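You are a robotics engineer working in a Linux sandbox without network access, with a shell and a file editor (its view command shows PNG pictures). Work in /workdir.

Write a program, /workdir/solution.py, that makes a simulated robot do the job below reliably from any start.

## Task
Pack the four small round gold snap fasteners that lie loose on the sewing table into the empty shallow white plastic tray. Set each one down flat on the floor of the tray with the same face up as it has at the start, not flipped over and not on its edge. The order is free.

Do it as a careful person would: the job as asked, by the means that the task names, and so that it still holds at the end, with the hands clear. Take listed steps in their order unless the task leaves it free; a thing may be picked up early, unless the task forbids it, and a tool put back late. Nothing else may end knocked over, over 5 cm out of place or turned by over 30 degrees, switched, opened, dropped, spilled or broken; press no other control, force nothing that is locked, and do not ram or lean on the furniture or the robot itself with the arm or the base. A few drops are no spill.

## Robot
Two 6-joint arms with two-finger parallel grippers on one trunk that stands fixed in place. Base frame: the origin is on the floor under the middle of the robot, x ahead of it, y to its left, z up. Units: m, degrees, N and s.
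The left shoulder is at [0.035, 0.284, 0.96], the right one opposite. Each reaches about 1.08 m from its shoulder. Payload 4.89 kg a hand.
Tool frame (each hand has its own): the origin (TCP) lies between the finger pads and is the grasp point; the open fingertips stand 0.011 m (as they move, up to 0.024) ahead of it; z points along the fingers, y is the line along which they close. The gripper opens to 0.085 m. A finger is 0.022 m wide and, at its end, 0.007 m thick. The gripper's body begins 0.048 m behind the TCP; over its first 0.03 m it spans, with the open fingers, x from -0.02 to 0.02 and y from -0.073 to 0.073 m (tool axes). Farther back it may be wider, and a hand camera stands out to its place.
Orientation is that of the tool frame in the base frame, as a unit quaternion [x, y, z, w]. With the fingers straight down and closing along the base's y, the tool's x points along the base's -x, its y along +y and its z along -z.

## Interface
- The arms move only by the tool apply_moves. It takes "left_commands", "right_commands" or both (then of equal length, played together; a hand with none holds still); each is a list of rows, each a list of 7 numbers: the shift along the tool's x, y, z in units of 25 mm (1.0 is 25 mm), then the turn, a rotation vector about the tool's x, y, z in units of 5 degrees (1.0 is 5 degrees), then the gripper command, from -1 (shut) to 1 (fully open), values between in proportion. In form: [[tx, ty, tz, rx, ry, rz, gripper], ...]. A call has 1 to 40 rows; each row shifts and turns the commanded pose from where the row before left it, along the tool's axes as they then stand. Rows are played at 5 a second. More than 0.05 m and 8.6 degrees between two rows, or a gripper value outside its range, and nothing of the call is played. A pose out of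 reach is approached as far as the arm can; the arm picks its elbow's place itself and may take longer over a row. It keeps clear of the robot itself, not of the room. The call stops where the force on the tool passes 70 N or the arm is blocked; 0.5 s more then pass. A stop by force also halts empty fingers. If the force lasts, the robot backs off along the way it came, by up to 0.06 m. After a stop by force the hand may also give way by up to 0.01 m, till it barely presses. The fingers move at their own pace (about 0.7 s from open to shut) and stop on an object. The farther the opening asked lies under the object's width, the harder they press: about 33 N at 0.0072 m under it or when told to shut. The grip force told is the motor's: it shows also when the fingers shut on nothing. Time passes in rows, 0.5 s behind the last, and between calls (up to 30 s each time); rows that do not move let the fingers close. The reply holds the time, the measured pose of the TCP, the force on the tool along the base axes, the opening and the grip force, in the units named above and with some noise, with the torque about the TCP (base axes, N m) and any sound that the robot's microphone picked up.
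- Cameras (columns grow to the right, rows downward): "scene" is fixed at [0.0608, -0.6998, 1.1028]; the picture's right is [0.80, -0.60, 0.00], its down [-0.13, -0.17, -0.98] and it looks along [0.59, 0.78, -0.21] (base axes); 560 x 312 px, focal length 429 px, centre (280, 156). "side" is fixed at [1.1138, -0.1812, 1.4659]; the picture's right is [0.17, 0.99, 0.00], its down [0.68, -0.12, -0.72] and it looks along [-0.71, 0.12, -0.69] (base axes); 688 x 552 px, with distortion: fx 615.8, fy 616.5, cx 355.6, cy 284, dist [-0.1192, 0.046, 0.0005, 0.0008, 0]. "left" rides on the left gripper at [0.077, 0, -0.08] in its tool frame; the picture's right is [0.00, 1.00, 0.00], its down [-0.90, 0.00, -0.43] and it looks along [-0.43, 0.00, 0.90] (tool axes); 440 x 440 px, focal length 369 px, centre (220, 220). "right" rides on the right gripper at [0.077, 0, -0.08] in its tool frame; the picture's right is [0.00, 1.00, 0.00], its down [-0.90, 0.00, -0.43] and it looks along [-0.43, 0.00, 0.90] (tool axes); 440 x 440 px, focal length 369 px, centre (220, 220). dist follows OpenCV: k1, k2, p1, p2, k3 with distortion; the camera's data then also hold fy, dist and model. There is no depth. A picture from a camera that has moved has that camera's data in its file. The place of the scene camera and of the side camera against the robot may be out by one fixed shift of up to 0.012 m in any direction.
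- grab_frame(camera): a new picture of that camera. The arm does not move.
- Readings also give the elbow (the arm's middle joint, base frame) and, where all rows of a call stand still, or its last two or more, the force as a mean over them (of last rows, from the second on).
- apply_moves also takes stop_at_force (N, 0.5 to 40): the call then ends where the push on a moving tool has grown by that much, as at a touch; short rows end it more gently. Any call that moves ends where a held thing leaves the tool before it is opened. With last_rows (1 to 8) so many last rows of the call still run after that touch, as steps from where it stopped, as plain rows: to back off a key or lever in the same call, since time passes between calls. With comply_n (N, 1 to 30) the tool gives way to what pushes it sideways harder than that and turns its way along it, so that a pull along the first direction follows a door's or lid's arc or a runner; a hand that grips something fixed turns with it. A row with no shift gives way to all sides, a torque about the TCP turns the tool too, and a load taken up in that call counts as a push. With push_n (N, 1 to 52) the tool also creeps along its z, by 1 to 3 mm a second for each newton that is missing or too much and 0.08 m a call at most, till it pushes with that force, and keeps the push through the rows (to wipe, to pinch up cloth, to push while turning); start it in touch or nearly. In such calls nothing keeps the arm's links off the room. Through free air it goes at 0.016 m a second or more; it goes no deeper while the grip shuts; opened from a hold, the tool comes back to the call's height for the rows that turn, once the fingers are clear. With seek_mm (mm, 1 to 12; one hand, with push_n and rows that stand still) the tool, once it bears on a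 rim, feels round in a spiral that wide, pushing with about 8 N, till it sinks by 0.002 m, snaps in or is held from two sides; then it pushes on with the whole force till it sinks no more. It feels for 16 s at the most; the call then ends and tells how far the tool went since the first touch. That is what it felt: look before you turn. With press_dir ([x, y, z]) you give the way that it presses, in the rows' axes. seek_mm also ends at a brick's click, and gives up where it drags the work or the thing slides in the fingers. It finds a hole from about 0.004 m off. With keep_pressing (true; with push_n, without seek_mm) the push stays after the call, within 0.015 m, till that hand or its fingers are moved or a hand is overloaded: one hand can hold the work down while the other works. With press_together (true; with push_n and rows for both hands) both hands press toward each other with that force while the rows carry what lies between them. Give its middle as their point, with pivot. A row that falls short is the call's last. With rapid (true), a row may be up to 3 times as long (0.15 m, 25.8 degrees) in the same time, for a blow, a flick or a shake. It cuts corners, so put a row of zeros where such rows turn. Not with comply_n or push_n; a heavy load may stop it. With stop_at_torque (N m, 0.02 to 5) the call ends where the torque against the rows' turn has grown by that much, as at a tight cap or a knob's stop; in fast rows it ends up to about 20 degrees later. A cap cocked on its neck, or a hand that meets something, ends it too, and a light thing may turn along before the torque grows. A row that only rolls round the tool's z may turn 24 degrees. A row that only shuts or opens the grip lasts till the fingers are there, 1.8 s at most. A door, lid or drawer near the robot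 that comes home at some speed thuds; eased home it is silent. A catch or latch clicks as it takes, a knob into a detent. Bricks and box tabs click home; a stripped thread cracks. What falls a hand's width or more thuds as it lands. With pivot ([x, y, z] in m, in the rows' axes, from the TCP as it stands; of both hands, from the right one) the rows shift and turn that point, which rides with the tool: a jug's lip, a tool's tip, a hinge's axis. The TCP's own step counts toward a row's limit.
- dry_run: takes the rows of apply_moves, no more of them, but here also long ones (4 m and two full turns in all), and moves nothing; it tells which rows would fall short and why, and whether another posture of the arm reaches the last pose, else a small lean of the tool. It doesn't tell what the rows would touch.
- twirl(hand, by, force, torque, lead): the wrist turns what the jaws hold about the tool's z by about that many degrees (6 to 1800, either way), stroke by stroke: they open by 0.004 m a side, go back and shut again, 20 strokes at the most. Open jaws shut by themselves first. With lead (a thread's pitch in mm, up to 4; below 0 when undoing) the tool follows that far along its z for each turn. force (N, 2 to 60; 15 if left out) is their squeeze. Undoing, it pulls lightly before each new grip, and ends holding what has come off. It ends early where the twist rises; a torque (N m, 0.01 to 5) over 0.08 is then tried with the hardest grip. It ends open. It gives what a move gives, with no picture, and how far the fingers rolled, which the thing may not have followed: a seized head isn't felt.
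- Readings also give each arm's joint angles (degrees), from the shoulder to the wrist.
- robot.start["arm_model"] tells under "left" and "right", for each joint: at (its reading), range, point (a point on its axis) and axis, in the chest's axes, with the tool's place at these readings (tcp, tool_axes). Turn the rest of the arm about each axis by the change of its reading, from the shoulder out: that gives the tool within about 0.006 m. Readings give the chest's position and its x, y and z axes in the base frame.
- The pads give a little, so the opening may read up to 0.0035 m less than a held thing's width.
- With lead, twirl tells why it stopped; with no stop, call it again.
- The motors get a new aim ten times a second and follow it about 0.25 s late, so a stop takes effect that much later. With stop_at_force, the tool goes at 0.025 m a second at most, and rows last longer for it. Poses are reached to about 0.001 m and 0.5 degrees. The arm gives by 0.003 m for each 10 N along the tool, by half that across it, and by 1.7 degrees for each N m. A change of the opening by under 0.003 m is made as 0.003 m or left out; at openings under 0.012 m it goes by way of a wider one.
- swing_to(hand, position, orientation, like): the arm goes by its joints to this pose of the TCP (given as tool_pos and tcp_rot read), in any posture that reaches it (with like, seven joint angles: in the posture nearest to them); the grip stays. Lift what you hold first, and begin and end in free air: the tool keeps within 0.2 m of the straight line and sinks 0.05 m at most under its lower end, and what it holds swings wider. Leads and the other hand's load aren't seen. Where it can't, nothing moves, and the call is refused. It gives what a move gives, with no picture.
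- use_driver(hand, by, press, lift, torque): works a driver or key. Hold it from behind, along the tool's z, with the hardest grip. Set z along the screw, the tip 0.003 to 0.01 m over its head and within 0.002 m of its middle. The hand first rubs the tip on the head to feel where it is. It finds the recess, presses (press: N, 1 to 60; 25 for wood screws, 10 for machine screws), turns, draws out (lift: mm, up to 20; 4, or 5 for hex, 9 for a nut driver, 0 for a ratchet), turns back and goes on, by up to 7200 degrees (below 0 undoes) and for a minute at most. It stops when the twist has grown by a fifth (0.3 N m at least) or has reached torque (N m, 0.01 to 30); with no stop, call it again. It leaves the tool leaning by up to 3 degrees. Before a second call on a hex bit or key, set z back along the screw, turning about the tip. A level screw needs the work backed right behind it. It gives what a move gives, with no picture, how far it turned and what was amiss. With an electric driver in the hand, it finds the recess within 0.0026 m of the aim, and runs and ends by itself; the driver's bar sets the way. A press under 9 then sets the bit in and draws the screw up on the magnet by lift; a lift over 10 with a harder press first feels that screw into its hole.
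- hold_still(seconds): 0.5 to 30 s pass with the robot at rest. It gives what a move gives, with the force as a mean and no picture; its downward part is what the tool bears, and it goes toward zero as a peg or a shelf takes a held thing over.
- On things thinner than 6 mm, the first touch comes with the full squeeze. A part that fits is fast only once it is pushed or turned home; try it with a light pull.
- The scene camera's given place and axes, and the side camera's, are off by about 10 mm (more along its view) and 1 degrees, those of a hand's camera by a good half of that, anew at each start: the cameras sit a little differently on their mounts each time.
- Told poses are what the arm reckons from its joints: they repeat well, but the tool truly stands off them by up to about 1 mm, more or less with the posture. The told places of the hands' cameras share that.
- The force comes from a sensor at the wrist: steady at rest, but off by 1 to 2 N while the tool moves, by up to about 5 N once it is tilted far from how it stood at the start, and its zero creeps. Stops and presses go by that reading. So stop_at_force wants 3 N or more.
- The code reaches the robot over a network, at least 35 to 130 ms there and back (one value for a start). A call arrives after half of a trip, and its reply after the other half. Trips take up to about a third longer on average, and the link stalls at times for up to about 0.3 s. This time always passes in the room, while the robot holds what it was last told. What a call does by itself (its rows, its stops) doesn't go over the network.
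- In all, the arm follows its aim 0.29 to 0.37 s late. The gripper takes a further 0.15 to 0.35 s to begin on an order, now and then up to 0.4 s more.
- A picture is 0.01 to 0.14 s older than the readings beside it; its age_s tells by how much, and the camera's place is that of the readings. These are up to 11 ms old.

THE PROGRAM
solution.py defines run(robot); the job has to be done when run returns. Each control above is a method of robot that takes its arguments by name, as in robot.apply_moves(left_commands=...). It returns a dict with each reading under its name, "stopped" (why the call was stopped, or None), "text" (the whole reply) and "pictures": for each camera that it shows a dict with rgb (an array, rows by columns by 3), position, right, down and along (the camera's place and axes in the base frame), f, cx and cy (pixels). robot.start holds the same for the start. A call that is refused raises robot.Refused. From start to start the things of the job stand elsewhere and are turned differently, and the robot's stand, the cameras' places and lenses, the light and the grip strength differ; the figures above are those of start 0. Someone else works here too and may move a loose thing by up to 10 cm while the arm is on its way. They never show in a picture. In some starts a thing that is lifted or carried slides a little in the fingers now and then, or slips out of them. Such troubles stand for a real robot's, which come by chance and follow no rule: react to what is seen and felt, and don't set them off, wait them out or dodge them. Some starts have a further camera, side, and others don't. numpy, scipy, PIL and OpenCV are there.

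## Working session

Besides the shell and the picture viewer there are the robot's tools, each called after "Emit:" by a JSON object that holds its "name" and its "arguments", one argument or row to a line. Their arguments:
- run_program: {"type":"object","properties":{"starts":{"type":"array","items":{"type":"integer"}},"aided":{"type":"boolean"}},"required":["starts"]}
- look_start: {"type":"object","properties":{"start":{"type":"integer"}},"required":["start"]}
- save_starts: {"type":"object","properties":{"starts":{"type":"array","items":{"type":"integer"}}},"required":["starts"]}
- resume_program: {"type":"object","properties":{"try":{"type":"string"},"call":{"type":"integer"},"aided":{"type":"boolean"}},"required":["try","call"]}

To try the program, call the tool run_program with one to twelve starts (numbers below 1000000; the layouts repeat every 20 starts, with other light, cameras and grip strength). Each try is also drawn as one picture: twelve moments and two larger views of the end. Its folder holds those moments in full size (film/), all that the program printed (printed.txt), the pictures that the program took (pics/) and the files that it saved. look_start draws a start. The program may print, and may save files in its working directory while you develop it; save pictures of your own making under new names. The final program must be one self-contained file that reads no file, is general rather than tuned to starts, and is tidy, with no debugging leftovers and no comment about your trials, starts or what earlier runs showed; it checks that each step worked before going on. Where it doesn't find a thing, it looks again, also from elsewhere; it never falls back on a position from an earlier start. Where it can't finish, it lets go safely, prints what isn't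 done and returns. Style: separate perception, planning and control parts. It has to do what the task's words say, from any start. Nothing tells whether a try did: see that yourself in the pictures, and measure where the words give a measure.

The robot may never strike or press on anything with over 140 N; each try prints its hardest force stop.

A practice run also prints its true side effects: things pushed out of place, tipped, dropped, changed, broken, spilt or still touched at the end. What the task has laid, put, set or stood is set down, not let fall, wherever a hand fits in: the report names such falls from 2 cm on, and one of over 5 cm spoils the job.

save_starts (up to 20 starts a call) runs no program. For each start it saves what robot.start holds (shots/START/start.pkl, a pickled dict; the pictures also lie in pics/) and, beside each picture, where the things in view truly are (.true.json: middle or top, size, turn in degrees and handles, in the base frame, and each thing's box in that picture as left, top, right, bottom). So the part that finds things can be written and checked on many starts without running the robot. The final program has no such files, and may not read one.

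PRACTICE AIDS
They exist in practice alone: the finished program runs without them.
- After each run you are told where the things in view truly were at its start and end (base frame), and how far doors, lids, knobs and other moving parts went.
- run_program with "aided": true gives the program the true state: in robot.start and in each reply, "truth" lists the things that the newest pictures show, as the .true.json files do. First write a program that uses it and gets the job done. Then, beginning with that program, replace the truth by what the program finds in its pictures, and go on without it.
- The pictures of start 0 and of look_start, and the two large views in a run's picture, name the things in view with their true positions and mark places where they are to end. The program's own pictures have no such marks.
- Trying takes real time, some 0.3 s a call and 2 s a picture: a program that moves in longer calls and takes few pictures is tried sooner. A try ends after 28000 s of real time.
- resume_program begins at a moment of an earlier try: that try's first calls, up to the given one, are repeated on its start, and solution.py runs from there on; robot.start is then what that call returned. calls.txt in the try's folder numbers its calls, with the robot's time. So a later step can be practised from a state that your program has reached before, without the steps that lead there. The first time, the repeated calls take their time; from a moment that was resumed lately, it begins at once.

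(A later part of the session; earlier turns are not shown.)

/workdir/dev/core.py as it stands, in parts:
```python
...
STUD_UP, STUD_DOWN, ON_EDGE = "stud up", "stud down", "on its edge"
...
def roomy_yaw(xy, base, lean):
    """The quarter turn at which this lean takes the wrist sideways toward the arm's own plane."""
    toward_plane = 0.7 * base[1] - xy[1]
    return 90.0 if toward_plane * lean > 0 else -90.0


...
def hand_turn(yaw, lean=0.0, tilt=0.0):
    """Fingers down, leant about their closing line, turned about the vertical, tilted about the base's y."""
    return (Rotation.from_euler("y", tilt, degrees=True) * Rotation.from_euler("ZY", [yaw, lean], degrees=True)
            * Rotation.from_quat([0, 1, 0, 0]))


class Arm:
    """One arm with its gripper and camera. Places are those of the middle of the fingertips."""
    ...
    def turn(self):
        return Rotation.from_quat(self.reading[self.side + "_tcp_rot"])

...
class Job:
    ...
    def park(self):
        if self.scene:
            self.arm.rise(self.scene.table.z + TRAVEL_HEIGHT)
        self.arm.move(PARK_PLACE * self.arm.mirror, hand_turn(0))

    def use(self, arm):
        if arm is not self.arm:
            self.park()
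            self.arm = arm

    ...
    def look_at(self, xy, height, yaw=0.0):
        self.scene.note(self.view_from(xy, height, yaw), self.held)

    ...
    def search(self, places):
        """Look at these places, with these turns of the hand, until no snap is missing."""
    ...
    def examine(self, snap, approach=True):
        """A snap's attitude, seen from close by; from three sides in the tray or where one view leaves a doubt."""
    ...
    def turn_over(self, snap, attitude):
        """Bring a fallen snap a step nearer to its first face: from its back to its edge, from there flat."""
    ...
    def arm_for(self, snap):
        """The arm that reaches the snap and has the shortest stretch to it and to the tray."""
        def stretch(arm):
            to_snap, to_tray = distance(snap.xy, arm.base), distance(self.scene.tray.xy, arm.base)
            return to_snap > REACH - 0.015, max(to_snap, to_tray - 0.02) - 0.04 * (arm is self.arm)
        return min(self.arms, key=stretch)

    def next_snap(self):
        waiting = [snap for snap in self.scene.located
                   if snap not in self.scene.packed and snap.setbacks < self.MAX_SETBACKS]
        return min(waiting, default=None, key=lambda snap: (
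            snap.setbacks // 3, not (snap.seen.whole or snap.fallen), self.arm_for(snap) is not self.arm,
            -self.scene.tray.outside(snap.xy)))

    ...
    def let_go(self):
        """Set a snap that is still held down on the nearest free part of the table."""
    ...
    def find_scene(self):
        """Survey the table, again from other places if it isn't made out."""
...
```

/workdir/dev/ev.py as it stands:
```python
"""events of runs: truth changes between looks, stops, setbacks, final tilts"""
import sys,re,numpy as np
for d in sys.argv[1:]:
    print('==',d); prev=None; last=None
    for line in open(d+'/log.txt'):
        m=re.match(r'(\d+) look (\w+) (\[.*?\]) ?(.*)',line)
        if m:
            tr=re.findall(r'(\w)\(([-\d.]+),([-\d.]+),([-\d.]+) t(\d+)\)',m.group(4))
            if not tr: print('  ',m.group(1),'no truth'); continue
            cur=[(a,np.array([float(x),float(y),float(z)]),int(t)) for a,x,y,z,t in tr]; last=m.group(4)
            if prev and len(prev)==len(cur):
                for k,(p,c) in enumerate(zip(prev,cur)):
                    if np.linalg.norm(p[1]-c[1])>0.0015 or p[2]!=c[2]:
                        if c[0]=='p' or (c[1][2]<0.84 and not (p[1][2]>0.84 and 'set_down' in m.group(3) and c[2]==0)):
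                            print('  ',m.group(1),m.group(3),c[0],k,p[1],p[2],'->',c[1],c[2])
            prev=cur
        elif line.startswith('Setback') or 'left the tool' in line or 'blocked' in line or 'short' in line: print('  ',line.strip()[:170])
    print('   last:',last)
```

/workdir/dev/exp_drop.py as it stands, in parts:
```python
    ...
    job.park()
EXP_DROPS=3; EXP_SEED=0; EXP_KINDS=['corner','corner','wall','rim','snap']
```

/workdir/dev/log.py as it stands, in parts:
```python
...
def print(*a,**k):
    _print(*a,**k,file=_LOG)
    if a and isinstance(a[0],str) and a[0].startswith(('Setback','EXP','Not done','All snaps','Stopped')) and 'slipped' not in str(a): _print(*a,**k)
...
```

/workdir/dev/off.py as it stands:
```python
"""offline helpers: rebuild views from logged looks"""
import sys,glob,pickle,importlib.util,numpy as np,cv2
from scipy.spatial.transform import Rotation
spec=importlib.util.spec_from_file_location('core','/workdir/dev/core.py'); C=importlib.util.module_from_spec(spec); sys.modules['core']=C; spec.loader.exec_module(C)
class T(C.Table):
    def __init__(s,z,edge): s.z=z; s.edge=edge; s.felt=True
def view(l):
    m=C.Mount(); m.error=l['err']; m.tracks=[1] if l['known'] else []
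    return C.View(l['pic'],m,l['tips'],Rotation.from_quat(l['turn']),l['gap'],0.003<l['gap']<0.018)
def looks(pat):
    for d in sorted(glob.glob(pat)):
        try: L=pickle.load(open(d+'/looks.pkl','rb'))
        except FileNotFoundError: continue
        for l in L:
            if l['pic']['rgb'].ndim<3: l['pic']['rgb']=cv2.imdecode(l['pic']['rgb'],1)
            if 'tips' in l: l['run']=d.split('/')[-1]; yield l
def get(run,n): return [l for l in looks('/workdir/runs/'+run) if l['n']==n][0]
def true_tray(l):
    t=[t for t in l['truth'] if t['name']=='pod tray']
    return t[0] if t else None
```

```bash
cd /workdir/dev; python3 - <<'E'
import pickle,json,glob
f=sorted(glob.glob('/workdir/shots/4/pics/*.true.json')); seen=set()
for g in f:
    d=json.load(open(g)); d=d if isinstance(d,list) else d.get('things',d)
    for t in d:
        if t['name'] not in seen and 'centre' in t and t['centre'][2]>0.808: seen.add(t['name']); print(t['name'],t['centre'],t.get('size'),t.get('yaw'),t.get('handles',''))
E
cat > ik.py <<'E'
from off import *
from scipy.optimize import least_squares
s=pickle.load(open('/workdir/shots/4/start.pkl','rb')); m=s['arm_model']['left']; chest=np.array(s['chest position'])
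P=np.array(m['point']); A=np.array(m['axis']); q0=np.array(m['at'])
def fk(q):
    R=Rotation.identity(); t=np.zeros(3); pts=[]
    for k in range(7):
        pts.append(R.apply(P[k])+t)
        r=Rotation.from_rotvec(A[k]*np.radians(q[k]-q0[k]))
        t=R.apply(P[k]-r.apply(P[k]))+t; R=R*r
    return np.array(pts)+chest,R.apply(m['tcp'])+t+chest,R*Rotation.from_matrix(np.array(m['tool_axes']).T)
def ik(tip,turn,q):
    tcp=tip-turn.apply([0,0,C.TIP])
    def res(x):
        _,p,R=fk(x); return np.r_[p-tcp,0.3*(R*turn.inv()).as_rotvec(),1e-6*(x-q)]
    f=least_squares(res,q); return f.x,np.abs(f.fun).max()
if __name__=='__main__':
  for x in (0.55,0.7):
    for y in (0.08,0.25,0.35,0.5):
        out=[]
        for lean in (0,58,45,-36):
            xy=np.array([x,y]); yaw=C.roomy_yaw(xy,np.array([0.06,0.42]),lean or 1); q=q0
            for f in (0,0.5,1): q,e=ik(np.r_[xy,0.805],C.hand_turn(yaw,lean*f),q)
            pts=fk(q)[0][4:]; k=pts[:,0].argmax(); out.append('lean %d: dx %.3f y %.2f z %.2f low %.2f'%(lean,pts[k,0]-x,pts[k,1],pts[k,2]-0.8,pts[:,2].min()-0.8))
        print(x,y,' | '.join(out))
E
python3 ik.py
```

```text
pincushion [0.805, 0.286, 0.831] [0.068, 0.068, 0.062] 93.0 
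sewing machine stitch length dial [0.928, 0.323, 1.015] None None [[0.921, 0.323, 1.015]]
sewing machine run button [0.933, 0.323, 0.91] None None [[0.929, 0.323, 0.91]]
sewing machine power switch [0.894, 0.341, 0.838] None None [[0.892, 0.341, 0.838]]
pod tray [0.594, 0.044, 0.817] [0.17, 0.11, 0.035] -101.0 
thread spool [0.987, 0.427, 1.096] [0.029, 0.028, 0.044] 93.0 
sewing machine hand wheel [0.996, 0.264, 1.015] None None [[0.997, 0.262, 1.015]]
little wreath [0.876, -0.251, 0.811] [0.144, 0.144, 0.022] 93.0 
0.55 0.08 lean 0: dx 0.000 y 0.08 z 0.17 low 0.17 | lean 58: dx 0.000 y 0.22 z 0.09 low 0.09 | lean 45: dx 0.000 y 0.20 z 0.12 low 0.12 | lean -36: dx -0.000 y 0.18 z 0.14 low 0.14
0.55 0.25 lean 0: dx 0.000 y 0.25 z 0.17 low 0.17 | lean 58: dx 0.000 y 0.39 z 0.09 low 0.09 | lean 45: dx 0.000 y 0.37 z 0.12 low 0.12 | lean -36: dx -0.000 y 0.35 z 0.14 low 0.14
0.55 0.35 lean 0: dx -0.000 y 0.35 z 0.17 low 0.17 | lean 58: dx -0.000 y 0.21 z 0.09 low 0.09 | lean 45: dx -0.000 y 0.23 z 0.12 low 0.12 | lean -36: dx 0.000 y 0.25 z 0.14 low 0.14
0.55 0.5 lean 0: dx -0.000 y 0.50 z 0.17 low 0.17 | lean 58: dx -0.000 y 0.36 z 0.09 low 0.09 | lean 45: dx -0.000 y 0.38 z 0.12 low 0.12 | lean -36: dx 0.000 y 0.40 z 0.14 low 0.14
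0.7 0.08 lean 0: dx 0.000 y 0.08 z 0.17 low 0.17 | lean 58: dx 0.000 y 0.22 z 0.09 low 0.09 | lean 45: dx 0.000 y 0.20 z 0.12 low 0.12 | lean -36: dx -0.000 y 0.18 z 0.14 low 0.14
0.7 0.25 lean 0: dx 0.000 y 0.25 z 0.17 low 0.17 | lean 58: dx 0.000 y 0.39 z 0.09 low 0.09 | lean 45: dx 0.000 y 0.37 z 0.12 low 0.12 | lean -36: dx -0.000 y 0.35 z 0.14 low 0.14
0.7 0.35 lean 0: dx -0.000 y 0.35 z 0.17 low 0.17 | lean 58: dx -0.000 y 0.21 z 0.09 low 0.09 | lean 45: dx -0.000 y 0.23 z 0.12 low 0.12 | lean -36: dx 0.000 y 0.25 z 0.14 low 0.14
0.7 0.5 lean 0: dx -0.000 y 0.50 z 0.17 low 0.17 | lean 58: dx -0.000 y 0.36 z 0.09 low 0.09 | lean 45: dx -0.000 y 0.38 z 0.12 low 0.12 | lean -36: dx 0.000 y 0.40 z 0.14 low 0.14
```

```bash
cd /workdir; sed -i 's/EXP_SEED=0/EXP_SEED=1/' dev/exp_drop.py; cat dev/core.py dev/log.py dev/exp_drop.py > solution.py; python3 -c "import solution"; rm -f log.txt
```

```text
(no output)
```

Emit:
{"name": "run_program", "arguments": {
  "starts": [2,7,9,13,18],
  "aided": true
}}

```text
start 2: the program ran to its end; ended at 960 s after 459 calls; force stops 0; side effects: none; picture: runs/016_start2/film.png
truly, at the start (base frame, m): snap fastener middle [0.514, -0.092, 0.802], turned 25.0 degrees; pod tray top [0.509, 0.021, 0.804], turned -87.0 degrees; snap fastener middle [0.648, -0.222, 0.802], turned -110.0 degrees; snap fastener middle [0.575, 0.452, 0.802], turned 50.0 degrees; snap fastener middle [0.611, 0.225, 0.802], turned 65.0 degrees; pod tray middle [0.509, 0.021, 0.817], turned -87.0 degrees; pincushion middle [0.742, 0.325, 0.831], turned 96.0 degrees; leather tab middle [0.761, 0.227, 0.801], turned -174.0 degrees; sewing machine stitch length dial middle [0.863, 0.367, 1.015], turned to 60.0 degrees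 (shut 0.0, open 120.0); snap press lever middle [0.839, 0.083, 1.08], turned to -0.0 degrees (shut 0.0, open 40.0); sewing machine power switch middle [0.828, 0.384, 0.838], slid to 0.0 (shut 0.0, open 0.018); quilted coaster middle [0.742, 0.476, 0.802], turned 96.0 degrees; snap press ram middle [0.856, 0.085, 0.938], slid to -0.0 (shut 0.0, open 0.06); sewing machine hand wheel middle [0.934, 0.311, 1.015], turned to -0.0 degrees (shut 0.0, open 360.0); little wreath middle [0.834, -0.208, 0.811], turned 96.0 degrees; sewing machine middle [0.914, 0.513, 0.943], turned -84.0 degrees
truly, at the end (base frame, m): snap fastener middle [0.526, 0.045, 0.806], turned -69.0 degrees; pod tray top [0.51, 0.021, 0.804], turned -87.0 degrees; snap fastener middle [0.487, 0.046, 0.806], turned -24.0 degrees; snap fastener middle [0.525, -0.005, 0.806], turned 47.0 degrees; snap fastener middle [0.49, -0.007, 0.806], turned 67.0 degrees; quilted coaster middle [0.742, 0.476, 0.802], turned 96.0 degrees; quilted coaster middle [0.728, 0.615, 0.802], turned 96.0 degrees; sewing machine stitch length dial middle [0.863, 0.367, 1.015], turned to 60.0 degrees (shut 0.0, open 120.0); thimble middle [0.683, 0.711, 0.811], turned 96.0 degrees; pincushion middle [0.742, 0.325, 0.831], turned 96.0 degrees
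truly, parts that move: sewing machine stitch length dial turns from 0 (shut) to 120 (open) degrees: 60 at the start, 60 to 60 on the way, 60 at the end; snap press lever turns from 0 (shut) to 40 (open) degrees: -0 at the start, -0 to -0 on the way, -0 at the end; sewing machine power switch slides from 0 (shut) to 18 (open) mm: 0 at the start, 0 to 0 on the way, 0 at the end; snap press ram slides from 0 (shut) to 60 (open) mm: -0 at the start, -0 to -0 on the way, -0 at the end; sewing machine hand wheel turns from 0 (shut) to 360 (open) degrees: -0 at the start, -0 to -0 on the way, -0 at the end; glue gun stand switch slides from 0 (shut) to 18 (open) mm: 0 at the start, 0 to 0 on the way, 0 at the end
EXP drop corner (-51,-7 z11 t90)
EXP drop rim (57,36 z6 t180) (-51,-7 z11 t90)
EXP drop snap (-69,25 z6 t180) (-55,-4 z11 t90)
All snaps lie in the tray.
EXP end (-25,20 z6 t0) (-27,-19 z6 t0) (25,17 z6 t0) (26,-18 z6 t0)

start 7: the program ran to its end; ended at 352 s after 189 calls; force stops 0; side effects: none; picture: runs/016_start7/film.png
truly, at the start (base frame, m): snap fastener middle [0.775, -0.346, 0.802], turned -84.0 degrees; pod tray top [0.626, 0.041, 0.804], turned 41.0 degrees; snap fastener middle [0.673, -0.096, 0.802], turned 98.0 degrees; snap fastener middle [0.714, 0.205, 0.802], turned 139.0 degrees; snap fastener middle [0.721, 0.444, 0.802], turned 125.0 degrees; pod tray middle [0.626, 0.041, 0.817], turned 41.0 degrees; pincushion middle [0.844, 0.256, 0.831], turned 93.0 degrees; quilted coaster middle [0.851, 0.407, 0.802], turned 93.0 degrees; sewing machine stitch length dial middle [0.968, 0.293, 1.015], turned to 60.0 degrees (shut 0.0, open 120.0); quilted coaster middle [0.844, 0.547, 0.802], turned 93.0 degrees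; sewing machine power switch middle [0.933, 0.311, 0.838], slid to 0.0 (shut 0.0, open 0.018); leather tab middle [0.86, 0.157, 0.801], turned -177.0 degrees; thimble middle [0.804, 0.645, 0.811], turned 93.0 degrees; snap press lever middle [0.93, 0.01, 1.08], turned to -0.0 degrees (shut 0.0, open 40.0); thread spool middle [1.027, 0.396, 1.096], turned 93.0 degrees; sewing machine middle [1.025, 0.436, 0.943], turned -87.0 degrees
truly, at the end (base frame, m): snap fastener middle [0.595, -0.031, 0.806], turned -94.0 degrees; pod tray top [0.626, 0.041, 0.804], turned 41.0 degrees; snap fastener middle [0.635, 0.072, 0.806], turned 82.0 degrees; snap fastener middle [0.618, 0.01, 0.806], turned 98.0 degrees; snap fastener middle [0.658, 0.046, 0.806], turned 84.0 degrees
truly, parts that move: sewing machine stitch length dial turns from 0 (shut) to 120 (open) degrees: 60 at the start, 60 to 60 on the way, 60 at the end; sewing machine power switch slides from 0 (shut) to 18 (open) mm: 0 at the start, 0 to 0 on the way, 0 at the end; snap press lever turns from 0 (shut) to 40 (open) degrees: -0 at the start, -0 to -0 on the way, -0 at the end; snap press ram slides from 0 (shut) to 60 (open) mm: -0 at the start, -0 to -0 on the way, -0 at the end; glue gun stand switch slides from 0 (shut) to 18 (open) mm: 0 at the start, 0 to 0 on the way, 0 at the end; glue gun trigger slides from 0 (shut) to 12 (open) mm: -0 at the start, -0 to -0 on the way, -0 at the end; sewing machine hand wheel turns from 0 (shut) to 360 (open) degrees: -0 at the start, -0 to -0 on the way, -0 at the end; sewing machine needle bar slides from 0 (shut) to 25 (open) mm: 0 at the start, 0 to 0 on the way, 0 at the end
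EXP drop wall (-43,-30 z6 t0)
EXP drop corner (-43,-30 z6 t0) (-29,14 z6 t0)
EXP drop corner (-72,-40 z11 t90) (-30,15 z6 t0)
All snaps lie in the tray.
EXP end (-71,-33 z6 t0) (26,18 z6 t0) (-27,-18 z6 t0) (27,-17 z6 t0)

start 9: the program ran to its end; ended at 802 s after 398 calls; force stops 0; side effects: none; picture: runs/016_start9/film.png
truly, at the start (base frame, m): snap fastener middle [0.563, -0.113, 0.802], turned -107.0 degrees; pod tray top [0.67, 0.047, 0.804], turned 128.0 degrees; snap fastener middle [0.71, -0.221, 0.802], turned -44.0 degrees; snap fastener middle [0.488, 0.22, 0.802], turned -161.0 degrees; snap fastener middle [0.707, 0.328, 0.802], turned 119.0 degrees; sewing machine stitch length dial middle [0.914, 0.354, 1.015], turned to 60.0 degrees (shut 0.0, open 120.0); pincushion middle [0.792, 0.313, 0.831], turned 95.0 degrees; sewing machine run button middle [0.919, 0.354, 0.91], slid to -0.0 (shut 0.0, open 0.004); pod tray middle [0.67, 0.047, 0.817], turned 128.0 degrees; sewing machine power switch middle [0.879, 0.371, 0.838], slid to 0.0 (shut 0.0, open 0.018); quilted coaster middle [0.794, 0.464, 0.802], turned 95.0 degrees; sewing machine hand wheel middle [0.984, 0.297, 1.015], turned to -0.0 degrees (shut 0.0, open 360.0); leather tab middle [0.811, 0.214, 0.801], turned -175.0 degrees; snap press lever middle [0.887, 0.07, 1.08], turned to -0.0 degrees (shut 0.0, open 40.0); little wreath middle [0.88, -0.221, 0.811], turned 95.0 degrees; sewing machine middle [0.966, 0.499, 0.943], turned -85.0 degrees
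truly, at the end (base frame, m): snap fastener middle [0.706, 0.03, 0.806], turned -89.0 degrees; pod tray top [0.67, 0.047, 0.804], turned 128.0 degrees; snap fastener middle [0.658, 0.106, 0.806], turned -66.0 degrees; snap fastener middle [0.671, 0.014, 0.806], turned -92.0 degrees; snap fastener middle [0.636, 0.057, 0.806], turned -47.0 degrees; quilted coaster middle [0.794, 0.464, 0.802], turned 95.0 degrees
truly, parts that move: sewing machine stitch length dial turns from 0 (shut) to 120 (open) degrees: 60 at the start, 60 to 60 on the way, 60 at the end; sewing machine run button slides from 0 (shut) to 4 (open) mm: -0 at the start, -0 to -0 on the way, -0 at the end; sewing machine power switch slides from 0 (shut) to 18 (open) mm: 0 at the start, 0 to 0 on the way, 0 at the end; sewing machine hand wheel turns from 0 (shut) to 360 (open) degrees: -0 at the start, -0 to -0 on the way, -0 at the end; snap press lever turns from 0 (shut) to 40 (open) degrees: -0 at the start, -0 to -0 on the way, -0 at the end; snap press ram slides from 0 (shut) to 60 (open) mm: -0 at the start, -0 to -0 on the way, -0 at the end; glue gun stand switch slides from 0 (shut) to 18 (open) mm: 0 at the start, 0 to 0 on the way, 0 at the end; glue gun trigger slides from 0 (shut) to 12 (open) mm: -0 at the start, -0 to -0 on the way, -0 at the end
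EXP drop snap (-63,27 z6 t0)
Setback: the fingers didn't shut on the snap
Setback: a snap isn't where it was
EXP drop wall (-63,27 z6 t0) (-77,-6 z6 t180)
EXP drop rim (-63,27 z6 t0) (10,-26 z6 t180) (-77,-6 z6 t180)
All snaps lie in the tray.
EXP end (36,19 z6 t0) (-54,28 z6 t0) (27,-18 z6 t0) (-29,-20 z6 t0)

start 13: the program ran to its end; ended at 253 s after 136 calls; force stops 0; side effects: none; picture: runs/016_start13/film.png
truly, at the start (base frame, m): snap fastener middle [0.616, -0.259, 0.802], turned 12.0 degrees; pod tray top [0.625, -0.027, 0.804], turned -140.0 degrees; snap fastener middle [0.729, -0.278, 0.802], turned -110.0 degrees; snap fastener middle [0.62, 0.2, 0.802], turned 105.0 degrees; snap fastener middle [0.616, 0.238, 0.802], turned -26.0 degrees; gift bow middle [0.828, -0.419, 0.811], turned 90.0 degrees; pod tray middle [0.625, -0.027, 0.817], turned -140.0 degrees; little wreath middle [0.869, -0.289, 0.811], turned 90.0 degrees; pincushion middle [0.832, 0.251, 0.831], turned 90.0 degrees; leather tab middle [0.841, 0.151, 0.801], turned 180.0 degrees; snap press lever middle [0.903, 0.0, 1.08], turned to -0.0 degrees (shut 0.0, open 40.0); calico remnant middle [0.905, -0.549, 0.801], its own corners [[1.035, -0.654, 0.801], [1.04, -0.454, 0.801], [0.782, -0.448, 0.801], [0.777, -0.648, 0.801]], 100% lying open; sewing machine stitch length dial middle [0.957, 0.28, 1.015], turned to 60.0 degrees (shut 0.0, open 120.0); snap press ram middle [0.92, 0.0, 0.938], slid to -0.0 (shut 0.0, open 0.06)
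truly, at the end (base frame, m): snap fastener middle [0.659, -0.015, 0.806], turned -28.0 degrees; pod tray top [0.625, -0.027, 0.804], turned -140.0 degrees; snap fastener middle [0.592, -0.096, 0.806], turned 24.0 degrees; snap fastener middle [0.543, -0.042, 0.806], turned 97.0 degrees; snap fastener middle [0.615, -0.057, 0.806], turned -16.0 degrees
truly, parts that move: snap press lever turns from 0 (shut) to 40 (open) degrees: -0 at the start, -0 to -0 on the way, -0 at the end; sewing machine stitch length dial turns from 0 (shut) to 120 (open) degrees: 60 at the start, 60 to 60 on the way, 60 at the end; snap press ram slides from 0 (shut) to 60 (open) mm: -0 at the start, -0 to -0 on the way, -0 at the end; glue gun trigger slides from 0 (shut) to 12 (open) mm: -0 at the start, -0 to -0 on the way, -0 at the end; sewing machine power switch slides from 0 (shut) to 18 (open) mm: 0 at the start, 0 to 0 on the way, 0 at the end; sewing machine hand wheel turns from 0 (shut) to 360 (open) degrees: -0 at the start, -0 to -0 on the way, -0 at the end
EXP drop rim (-76,-37 z6 t0)
Setback: a snap isn't where it was
Setback: a snap isn't where it was
EXP drop corner (34,-13 z6 t0) (-69,-32 z6 t0) (-72,40 z6 t0) (-27,-17 z6 t0)
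All snaps lie in the tray.
EXP end (34,-13 z6 t0) (-70,-32 z6 t0) (-72,41 z6 t0) (-27,-17 z6 t0)

start 18: the program ran to its end; ended at 437 s after 214 calls; force stops 0; side effects: none; picture: runs/016_start18/film.png
truly, at the start (base frame, m): snap fastener middle [0.7, -0.357, 0.802], turned 24.0 degrees; pod tray top [0.609, 0.172, 0.804], turned -98.0 degrees; snap fastener middle [0.699, -0.047, 0.802], turned 82.0 degrees; snap fastener middle [0.715, -0.005, 0.802], turned 37.0 degrees; snap fastener middle [0.703, 0.113, 0.802], turned 79.0 degrees; pod tray middle [0.609, 0.172, 0.817], turned -98.0 degrees; little wreath middle [0.838, -0.316, 0.811], turned 89.0 degrees; snap press lever middle [0.877, -0.027, 1.08], turned to -0.0 degrees (shut 0.0, open 40.0); pincushion middle [0.809, 0.225, 0.831], turned 89.0 degrees; gift bow middle [0.795, -0.445, 0.811], turned 89.0 degrees; leather tab middle [0.817, 0.125, 0.801], turned 179.0 degrees; snap press ram middle [0.894, -0.027, 0.938], slid to -0.0 (shut 0.0, open 0.06); sewing machine stitch length dial middle [0.935, 0.252, 1.015], turned to 60.0 degrees (shut 0.0, open 120.0); quilted coaster middle [0.827, 0.374, 0.802], turned 89.0 degrees
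truly, at the end (base frame, m): snap fastener middle [0.631, 0.198, 0.806], turned 24.0 degrees; pod tray top [0.609, 0.172, 0.804], turned -98.0 degrees; snap fastener middle [0.619, 0.095, 0.806], turned 133.0 degrees; snap fastener middle [0.62, 0.143, 0.806], turned -20.0 degrees; snap fastener middle [0.659, 0.219, 0.806], turned 110.0 degrees; gift bow middle [0.795, -0.445, 0.811], turned 89.0 degrees; thimble middle [0.797, 0.615, 0.811], turned 89.0 degrees
truly, parts that move: snap press lever turns from 0 (shut) to 40 (open) degrees: -0 at the start, -0 to -0 on the way, -0 at the end; snap press ram slides from 0 (shut) to 60 (open) mm: -0 at the start, -0 to -0 on the way, -0 at the end; sewing machine stitch length dial turns from 0 (shut) to 120 (open) degrees: 60 at the start, 60 to 60 on the way, 60 at the end; sewing machine power switch slides from 0 (shut) to 18 (open) mm: 0 at the start, 0 to 0 on the way, 0 at the end; sewing machine run button slides from 0 (shut) to 4 (open) mm: -0 at the start, -0 to -0 on the way, -0 at the end; sewing machine hand wheel turns from 0 (shut) to 360 (open) degrees: -0 at the start, -0 to -0 on the way, -0 at the end
EXP drop corner (28,-20 z6 t0) (-74,-22 z6 t0)
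EXP drop rim (28,-20 z6 t0) (-75,-23 z6 t0) (-54,-6 z6 t180)
EXP drop corner (28,-20 z6 t0) (-75,-23 z6 t0) (-54,-6 z6 t180) (53,-45 z6 t0)
All snaps lie in the tray.
EXP end (29,-19 z6 t0) (-75,-21 z6 t0) (-27,-16 z6 t0) (53,-44 z6 t0)
```

```bash
cd /workdir; cp dev/core.py dev/core_v5.py; python3 dev/ev.py runs/016_start* | cut -c1-150 | grep -vE "slipped|no truth|last:"; echo; grep -h "find_attitude" runs/016_start*/log.txt | python3 -c "
import sys,re,collections,numpy as np
d=collections.defaultdict(list)
for l in sys.stdin:
    m=re.search(r'Att\((stud up|stud down|on its edge).*misfit ([\d.]+) relief ([\d.]+)',l); d[m[1]].append((float(m[2]),float(m[3])))
for k,v in d.items(): print(k,len(v),'misfit',np.percentile(np.array(v)[:,0],[0,50,95,100]),'relief',np.percentile(np.array(v)[:,1],[0,5,50,95,100]))"
```

```text
== runs/016_start13
   33 ['look_at', 'search', 'check_hold'] s 1 [ 0.729 -0.278  0.802] 0 -> [ 0.592 -0.096  0.806] 0
   37 ['sight', 'examine', 'advance'] s 0 [ 0.616 -0.259  0.802] 0 -> [ 0.679 -0.253  0.803] 0
   Setback: a snap isn't where it was
   39 ['sight', 'examine', 'advance'] s 0 [ 0.679 -0.253  0.803] 0 -> [ 0.715 -0.249  0.802] 0
   Setback: a snap isn't where it was
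   121 ['look_at', 'search', 'check_hold'] s 2 [0.62  0.2   0.802] 0 -> [ 0.543 -0.042  0.806] 0
== runs/016_start18
   59 ['look_at', 'search', 'check_hold'] s 1 [ 0.699 -0.047  0.802] 0 -> [0.619 0.096 0.806] 0
   74 ['look_at', 'search', 'check_hold'] s 2 [ 0.715 -0.005  0.802] 0 -> [0.605 0.118 0.806] 180
   94 ['look_at', 'search', 'check_hold'] s 3 [0.703 0.113 0.802] 0 -> [0.659 0.219 0.806] 0
   162 ['find_again', 'set_down', 'lay'] s 2 [0.605 0.118 0.806] 180 -> [0.645 0.418 0.807] 90
   184 ['find_again', 'set_down', 'lay'] s 2 [0.645 0.418 0.807] 90 -> [0.648 0.415 0.802] 0
== runs/016_start2
   33 ['look_at', 'search', 'check_hold'] s 1 [ 0.648 -0.222  0.802] 0 -> [0.5   0.074 0.811] 90
   48 ['look_at', 'search', 'check_hold'] s 0 [ 0.514 -0.092  0.802] 0 -> [ 0.548 -0.032  0.806] 180
   66 ['find_again', 'drag', 'advance'] s 0 [ 0.548 -0.032  0.806] 180 -> [ 0.53  -0.002  0.806] 180
   89 ['find_again', 'set_down', 'lay'] s 0 [ 0.53  -0.002  0.806] 180 -> [ 0.572 -0.232  0.802] 180
   112 ['find_again', 'set_down', 'lay'] s 0 [ 0.572 -0.232  0.802] 180 -> [ 0.573 -0.248  0.802] 180
   158 ['find_again', 'set_down', 'lay'] s 0 [ 0.573 -0.248  0.802] 180 -> [ 0.572 -0.271  0.807] 90
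   180 ['find_again', 'set_down', 'lay'] s 0 [ 0.572 -0.271  0.807] 90 -> [ 0.573 -0.278  0.802] 0
   195 ['look_at', 'search', 'check_hold'] s 0 [ 0.573 -0.278  0.802] 0 -> [0.529 0.09  0.806] 180
   270 ['find_again', 'drag', 'advance'] s 0 [0.53  0.09  0.806] 180 -> [0.53  0.055 0.806] 180
   293 ['find_again', 'set_down', 'lay'] s 0 [0.53  0.055 0.806] 180 -> [0.524 0.277 0.802] 180
   316 ['find_again', 'set_down', 'lay'] s 0 [0.524 0.277 0.802] 180 -> [0.523 0.294 0.802] 180
   339 ['find_again', 'set_down', 'lay'] s 0 [0.523 0.294 0.802] 180 -> [0.524 0.3   0.807] 90
   361 ['find_again', 'set_down', 'lay'] s 0 [0.524 0.3   0.807] 90 -> [0.524 0.291 0.802] 0
   409 ['find_again', 'set_down', 'lay'] s 1 [0.5   0.074 0.811] 90 -> [0.5   0.277 0.807] 90
   431 ['find_again', 'set_down', 'lay'] s 1 [0.5   0.277 0.807] 90 -> [0.5   0.284 0.802] 0
== runs/016_start7
   33 ['look_at', 'search', 'check_hold'] s 0 [ 0.775 -0.346  0.802] 0 -> [ 0.612 -0.01   0.806] 0
   48 ['look_at', 'search', 'check_hold'] s 1 [ 0.673 -0.096  0.802] 0 -> [0.594 0.033 0.806] 0
   69 ['look_at', 'search', 'check_hold'] s 0 [ 0.612 -0.01   0.806] 0 -> [ 0.597 -0.036  0.811] 90
   87 ['find_again', 'drag', 'advance'] s 0 [ 0.597 -0.036  0.811] 90 -> [ 0.595 -0.031  0.806] 0
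== runs/016_start9
   35 ['look_at', 'search', 'check_hold'] s 1 [ 0.71  -0.221  0.802] 0 -> [0.658 0.106 0.806] 0
   Setback: the fingers didn't shut on the snap
   52 ['sight', 'examine', 'advance'] s 3 [0.707 0.328 0.802] 0 -> [0.7   0.428 0.802] 0
   Setback: a snap isn't where it was
   67 ['look_at', 'search', 'check_hold'] s 3 [0.7   0.428 0.802] 0 -> [0.624 0.097 0.806] 180
   81 ['look_at', 'search', 'check_hold'] s 2 [0.488 0.22  0.802] 0 -> [0.661 0.016 0.806] 180
   139 ['find_again', 'set_down', 'lay'] s 2 [0.661 0.016 0.806] 180 -> [0.536 0.268 0.802] 180
   162 ['find_again', 'set_down', 'lay'] s 2 [0.536 0.268 0.802] 180 -> [0.531 0.286 0.802] 180
   185 ['find_again', 'set_down', 'lay'] s 2 [0.531 0.286 0.802] 180 -> [0.534 0.294 0.807] 90
   207 ['find_again', 'set_down', 'lay'] s 2 [0.534 0.294 0.807] 90 -> [0.536 0.298 0.802] 0
   278 ['find_again', 'set_down', 'lay'] s 3 [0.624 0.097 0.806] 180 -> [0.536 0.285 0.802] 180
   324 ['find_again', 'set_down', 'lay'] s 3 [0.536 0.285 0.802] 180 -> [0.528 0.279 0.802] 180
   347 ['find_again', 'set_down', 'lay'] s 3 [0.528 0.279 0.802] 180 -> [0.533 0.286 0.807] 90
   369 ['find_again', 'set_down', 'lay'] s 3 [0.533 0.286 0.807] 90 -> [0.531 0.296 0.802] 0

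stud up 108 misfit [0.04    0.067   0.12265 0.171  ] relief [0.189   0.21895 0.4155  0.6534  0.717  ]
stud down 38 misfit [0.047   0.075   0.09415 0.096  ] relief [0.012  0.013  0.0215 0.0399 0.047 ]
on its edge 16 misfit [0.086  0.141  0.1835 0.209 ] relief [0.286   0.289   0.478   0.65925 0.759  ]
```

```bash
cd /workdir; awk '$1==293{f=1} $1==340{f=0} f' runs/016_start2/log.txt | grep -v find_snaps | sed -e 's/ s(0.[^ ]* t[0-9]*) s(0.[^ ]* t[0-9]*) s(0.[^ ]* t[0-9]*) p(.*//' | cut -c1-125
```

```text
293 look left ['find_again', 'set_down', 'lay'] s(0.524,0.277,0.802 t180)
294 620.0 left 4 [0.5253, 0.2765, 0.9534] gap 0.0295 0.0 F [-0.3, 0.1, -0.9]  
295 look left ['sight', 'examine', 'advance'] s(0.524,0.277,0.802 t180)
    plan_grasp -> Spot(0.5261,0.2762 yaw 2.6 lean 0 gap 0.030 room 0.1333)
296 621.8 left 4 [0.5254, 0.2759, 0.871] gap 0.0295 0.1 F [-0.4, 0.0, -0.1]  
297 look left ['sight', 'examine', 'advance'] s(0.524,0.277,0.802 t180)
    find_attitude -> Att(stud down 0.5243,0.2765 stud 0 misfit 0.091 relief 0.039)
298 625.3 left 13 [0.5255, 0.2761, 0.8713] gap 0.0295 0.1 F [-0.1, 0.1, 0.1]  
299 look left ['sight', 'examine', 'advance'] s(0.524,0.277,0.802 t180)
300 631.2 left 25 [0.525, 0.2754, 0.8713] gap 0.0295 0.0 F [-0.3, 0.3, 0.1]  
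301 look left ['sight', 'examine', 'advance'] s(0.524,0.277,0.802 t180)
    find_attitude -> Att(stud down 0.5245,0.2766 stud 0 misfit 0.091 relief 0.031)
    plan_grasp -> Spot(0.5245,0.2766 yaw 2.6 lean 0 gap 0.030 room 0.1338)
    plan_turning_place -> [0.524 0.276]
302 633.6 left 7 [0.525, 0.2754, 0.8714] gap 0.0295 0.1 F [-0.3, -0.2, 0.8]  
303 637.0 left 13 [0.5243, 0.29, 0.8601] gap 0.0295 0.0 F [-3.9, 1.7, -2.2]  
304 639.0 left 6 [0.5241, 0.2898, 0.8316] gap 0.0295 0.1 F [-3.7, 1.7, -2.4]  
305 641.4 left 14 [0.5243, 0.29, 0.8217] gap 0.0295 0.0 F [-4.2, 1.9, -1.8] stopped in row 9 (left hand): the force on the to
306 642.6 left 2 [0.5243, 0.29, 0.8218] gap 0.0295 0.2 F [-4.1, 1.9, -2.3]  
307 645.1 left 6 [0.5241, 0.29, 0.8225] gap 0.0137 37.8 F [-4.0, 1.8, -1.5]  
308 647.3 left 7 [0.5242, 0.2901, 0.8675] gap 0.0137 37.7 F [-4.2, 2.2, -3.0]  
309 650.7 left 13 [0.5241, 0.2761, 0.8693] gap 0.0137 37.9 F [-0.5, 0.3, -0.1]  
310 653.3 left 9 [0.524, 0.2617, 0.871] gap 0.0137 37.6 F [1.2, -2.1, -1.5]  
311 655.6 left 8 [0.5238, 0.2621, 0.8331] gap 0.0137 37.2 F [1.5, -2.4, -1.2]  
312 657.7 left 11 [0.5235, 0.2619, 0.8261] gap 0.0137 38.1 F [1.8, -2.2, -0.7] stopped in row 7 (left hand): the force on the
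313 660.0 left 6 [0.5235, 0.2619, 0.8261] gap 0.0238 0.0 F [1.3, -2.3, -1.1]  
314 662.0 left 6 [0.5244, 0.2615, 0.8672] gap 0.0238 0.0 F [1.2, -2.1, -2.3]  
315 664.6 left 9 [0.524, 0.275, 0.8716] gap 0.0295 0.1 F [-0.6, -0.4, -0.1]  
316 look left ['find_again', 'set_down', 'lay'] s(0.523,0.294,0.802 t180)
317 669.3 left 19 [0.5246, 0.2951, 0.9538] gap 0.0295 0.0 F [-0.2, -0.3, -0.9]  
318 look left ['sight', 'examine', 'advance'] s(0.523,0.294,0.802 t180)
    plan_grasp -> Spot(0.5247,0.2932 yaw 2.6 lean 0 gap 0.030 room 0.1504)
319 671.0 left 4 [0.5253, 0.2927, 0.8715] gap 0.0295 0.1 F [-0.7, -0.1, 0.2]  
320 look left ['sight', 'examine', 'advance'] s(0.523,0.294,0.802 t180)
    find_attitude -> Att(stud down 0.5231,0.2932 stud 0 misfit 0.077 relief 0.047)
321 674.6 left 13 [0.5253, 0.2927, 0.8717] gap 0.0295 0.1 F [-0.4, -0.2, 0.5]  
322 look left ['sight', 'examine', 'advance'] s(0.523,0.294,0.802 t180)
323 680.5 left 25 [0.5247, 0.2919, 0.8718] gap 0.0295 0.1 F [0.0, 0.1, 0.0]  
324 look left ['sight', 'examine', 'advance'] s(0.523,0.294,0.802 t180)
    find_attitude -> Att(stud down 0.5233,0.2933 stud 0 misfit 0.084 relief 0.037)
    plan_grasp -> Spot(0.5233,0.2933 yaw 2.6 lean 0 gap 0.030 room 0.1505)
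    plan_turning_place -> [0.524 0.292]
325 682.9 left 7 [0.5248, 0.2919, 0.8718] gap 0.0295 0.0 F [-0.1, -0.1, 0.1]  
326 686.2 left 13 [0.5237, 0.3068, 0.8606] gap 0.0295 0.1 F [-4.1, 1.7, -2.4]  
327 688.2 left 6 [0.5239, 0.3068, 0.8315] gap 0.0295 0.1 F [-3.9, 1.7, -2.2]  
328 690.7 left 14 [0.5242, 0.3069, 0.8216] gap 0.0295 0.0 F [-4.3, 1.7, -1.7] stopped in row 9 (left hand): the force on the 
329 691.8 left 2 [0.5242, 0.3069, 0.8216] gap 0.0295 0.1 F [-4.2, 1.7, -2.2]  
330 694.2 left 6 [0.5241, 0.3071, 0.8227] gap 0.014 37.5 F [-3.6, 2.0, -0.7]  
331 696.4 left 7 [0.5234, 0.3067, 0.868] gap 0.014 37.5 F [-4.1, 1.5, -3.1]  
332 699.8 left 13 [0.5236, 0.2917, 0.8697] gap 0.014 37.7 F [-0.2, 0.1, 0.3]  
333 702.3 left 9 [0.5238, 0.278, 0.8709] gap 0.014 37.4 F [1.0, -2.2, -1.5]  
334 704.7 left 8 [0.5235, 0.278, 0.8338] gap 0.014 37.8 F [1.0, -2.0, -1.1]  
335 707.0 left 11 [0.5236, 0.2775, 0.8262] gap 0.014 38.1 F [1.1, -2.6, -0.8] stopped in row 8 (left hand): the force on the 
336 709.4 left 6 [0.5236, 0.2775, 0.8262] gap 0.0238 0.0 F [1.2, -2.4, -1.4]  
337 711.3 left 6 [0.523, 0.2778, 0.8668] gap 0.0238 0.0 F [1.1, -2.5, -1.7]  
338 713.9 left 9 [0.5239, 0.2919, 0.8714] gap 0.0295 0.0 F [-0.4, -0.2, -0.2]  
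339 look left ['find_again', 'set_down', 'lay'] s(0.524,0.300,0.807 t90)
```

```bash
cd /workdir; cat > dev/exp_roll.py <<'E'

LEAN_UP, LEAN_DOWN = 63.0, -42.0
def dev_main(job):
    job.scene=job.find_scene()
    snap=job.next_snap()
    job.use(job.arm_for(snap))
    seq=[]; td=Arm.touch_down
    def touch(self,z,doubt):
        r=td(self,z,doubt); seq.append('%.1f'%(1000*(r-0.8)) if r else 'None'); return r
    Arm.touch_down=touch
    for k in range(11):
        try:
            if not snap.located: job.look_at(snap.xy,0.15)
            att=job.examine(snap); seq.append(att.face.split()[-1].upper())
            if att.face!=ON_EDGE: snap.first_face=STUD_UP if att.face==STUD_DOWN else STUD_DOWN
            job.turn_over(snap,att)
        except Setback as e:
            seq.append(str(e)); job.let_go()
    print('EXP',' '.join(seq))
    job.park()
E
cat dev/core.py dev/log.py dev/exp_roll.py > solution.py
```

```text
(no output)
```

Emit:
{"name": "run_program", "arguments": {
  "starts": [2,9],
  "aided": true
}}

```text
start 2: the program ran to its end; ended at 562 s after 236 calls; force stops 0; side effects: none; picture: runs/017_start2/film.png
truly, at the start (base frame, m): snap fastener middle [0.514, -0.092, 0.802], turned 25.0 degrees; pod tray top [0.509, 0.021, 0.804], turned -87.0 degrees; snap fastener middle [0.648, -0.222, 0.802], turned -110.0 degrees; snap fastener middle [0.575, 0.452, 0.802], turned 50.0 degrees; snap fastener middle [0.611, 0.225, 0.802], turned 65.0 degrees; pod tray middle [0.509, 0.021, 0.817], turned -87.0 degrees; pincushion middle [0.742, 0.325, 0.831], turned 96.0 degrees; leather tab middle [0.761, 0.227, 0.801], turned -174.0 degrees; sewing machine stitch length dial middle [0.863, 0.367, 1.015], turned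 to 60.0 degrees (shut 0.0, open 120.0); snap press lever middle [0.839, 0.083, 1.08], turned to -0.0 degrees (shut 0.0, open 40.0); sewing machine power switch middle [0.828, 0.384, 0.838], slid to 0.0 (shut 0.0, open 0.018); quilted coaster middle [0.742, 0.476, 0.802], turned 96.0 degrees; snap press ram middle [0.856, 0.085, 0.938], slid to -0.0 (shut 0.0, open 0.06); sewing machine hand wheel middle [0.934, 0.311, 1.015], turned to -0.0 degrees (shut 0.0, open 360.0); little wreath middle [0.834, -0.208, 0.811], turned 96.0 degrees; sewing machine middle [0.914, 0.513, 0.943], turned -84.0 degrees
truly, at the end (base frame, m): snap fastener middle [0.514, -0.092, 0.802], turned 25.0 degrees; pod tray top [0.509, 0.021, 0.804], turned -87.0 degrees; snap fastener middle [0.619, -0.266, 0.802], turned -110.0 degrees; snap fastener middle [0.575, 0.452, 0.802], turned 50.0 degrees; snap fastener middle [0.611, 0.225, 0.802], turned 65.0 degrees; quilted coaster middle [0.742, 0.476, 0.802], turned 96.0 degrees; quilted coaster middle [0.728, 0.615, 0.802], turned 96.0 degrees; sewing machine stitch length dial middle [0.863, 0.367, 1.015], turned to 60.0 degrees (shut 0.0, open 120.0); thimble middle [0.683, 0.711, 0.811], turned 96.0 degrees; pincushion middle [0.742, 0.325, 0.831], turned 96.0 degrees
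truly, parts that move: sewing machine stitch length dial turns from 0 (shut) to 120 (open) degrees: 60 at the start, 60 to 60 on the way, 60 at the end; snap press lever turns from 0 (shut) to 40 (open) degrees: -0 at the start, -0 to -0 on the way, -0 at the end; sewing machine power switch slides from 0 (shut) to 18 (open) mm: 0 at the start, 0 to 0 on the way, 0 at the end; snap press ram slides from 0 (shut) to 60 (open) mm: -0 at the start, -0 to -0 on the way, -0 at the end; sewing machine hand wheel turns from 0 (shut) to 360 (open) degrees: -0 at the start, -0 to -0 on the way, -0 at the end; glue gun stand switch slides from 0 (shut) to 18 (open) mm: 0 at the start, 0 to 0 on the way, 0 at the end
EXP UP -0.3 0.2 UP -0.1 0.3 EDGE -0.4 0.0 a snap isn't where it was DOWN -0.6 0.6 DOWN -0.2 0.2 EDGE -0.4 0.2 UP -0.2 0.1 EDGE -0.3 0.1 DOWN -0.4 0.3 EDGE -0.6 0.0

start 9: the program ran to its end; ended at 542 s after 238 calls; force stops 0; side effects: none; picture: runs/017_start9/film.png
truly, at the start (base frame, m): snap fastener middle [0.563, -0.113, 0.802], turned -107.0 degrees; pod tray top [0.67, 0.047, 0.804], turned 128.0 degrees; snap fastener middle [0.71, -0.221, 0.802], turned -44.0 degrees; snap fastener middle [0.488, 0.22, 0.802], turned -161.0 degrees; snap fastener middle [0.707, 0.328, 0.802], turned 119.0 degrees; sewing machine stitch length dial middle [0.914, 0.354, 1.015], turned to 60.0 degrees (shut 0.0, open 120.0); pincushion middle [0.792, 0.313, 0.831], turned 95.0 degrees; sewing machine run button middle [0.919, 0.354, 0.91], slid to -0.0 (shut 0.0, open 0.004); pod tray middle [0.67, 0.047, 0.817], turned 128.0 degrees; sewing machine power switch middle [0.879, 0.371, 0.838], slid to 0.0 (shut 0.0, open 0.018); quilted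 coaster middle [0.794, 0.464, 0.802], turned 95.0 degrees; sewing machine hand wheel middle [0.984, 0.297, 1.015], turned to -0.0 degrees (shut 0.0, open 360.0); leather tab middle [0.811, 0.214, 0.801], turned -175.0 degrees; snap press lever middle [0.887, 0.07, 1.08], turned to -0.0 degrees (shut 0.0, open 40.0); little wreath middle [0.88, -0.221, 0.811], turned 95.0 degrees; sewing machine middle [0.966, 0.499, 0.943], turned -85.0 degrees
truly, at the end (base frame, m): snap fastener middle [0.563, -0.113, 0.802], turned -107.0 degrees; pod tray top [0.67, 0.047, 0.804], turned 128.0 degrees; snap fastener middle [0.719, -0.296, 0.802], turned -68.0 degrees; snap fastener middle [0.488, 0.22, 0.802], turned -161.0 degrees; snap fastener middle [0.707, 0.328, 0.802], turned 119.0 degrees; quilted coaster middle [0.794, 0.464, 0.802], turned 95.0 degrees
truly, parts that move: sewing machine stitch length dial turns from 0 (shut) to 120 (open) degrees: 60 at the start, 60 to 60 on the way, 60 at the end; sewing machine run button slides from 0 (shut) to 4 (open) mm: -0 at the start, -0 to -0 on the way, -0 at the end; sewing machine power switch slides from 0 (shut) to 18 (open) mm: 0 at the start, 0 to 0 on the way, 0 at the end; sewing machine hand wheel turns from 0 (shut) to 360 (open) degrees: -0 at the start, -0 to -0 on the way, -0 at the end; snap press lever turns from 0 (shut) to 40 (open) degrees: -0 at the start, -0 to -0 on the way, -0 at the end; snap press ram slides from 0 (shut) to 60 (open) mm: -0 at the start, -0 to -0 on the way, -0 at the end; glue gun stand switch slides from 0 (shut) to 18 (open) mm: 0 at the start, 0 to 0 on the way, 0 at the end; glue gun trigger slides from 0 (shut) to 12 (open) mm: -0 at the start, -0 to -0 on the way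, -0 at the end
EXP UP 0.0 0.3 EDGE -0.2 0.5 a snap isn't where it was DOWN -0.2 0.9 DOWN 0.2 0.4 EDGE -0.2 0.4 UP 0.0 0.4 UP -0.1 0.4 EDGE -0.3 0.1 DOWN 0.0 0.5 EDGE -0.1 0.5
```

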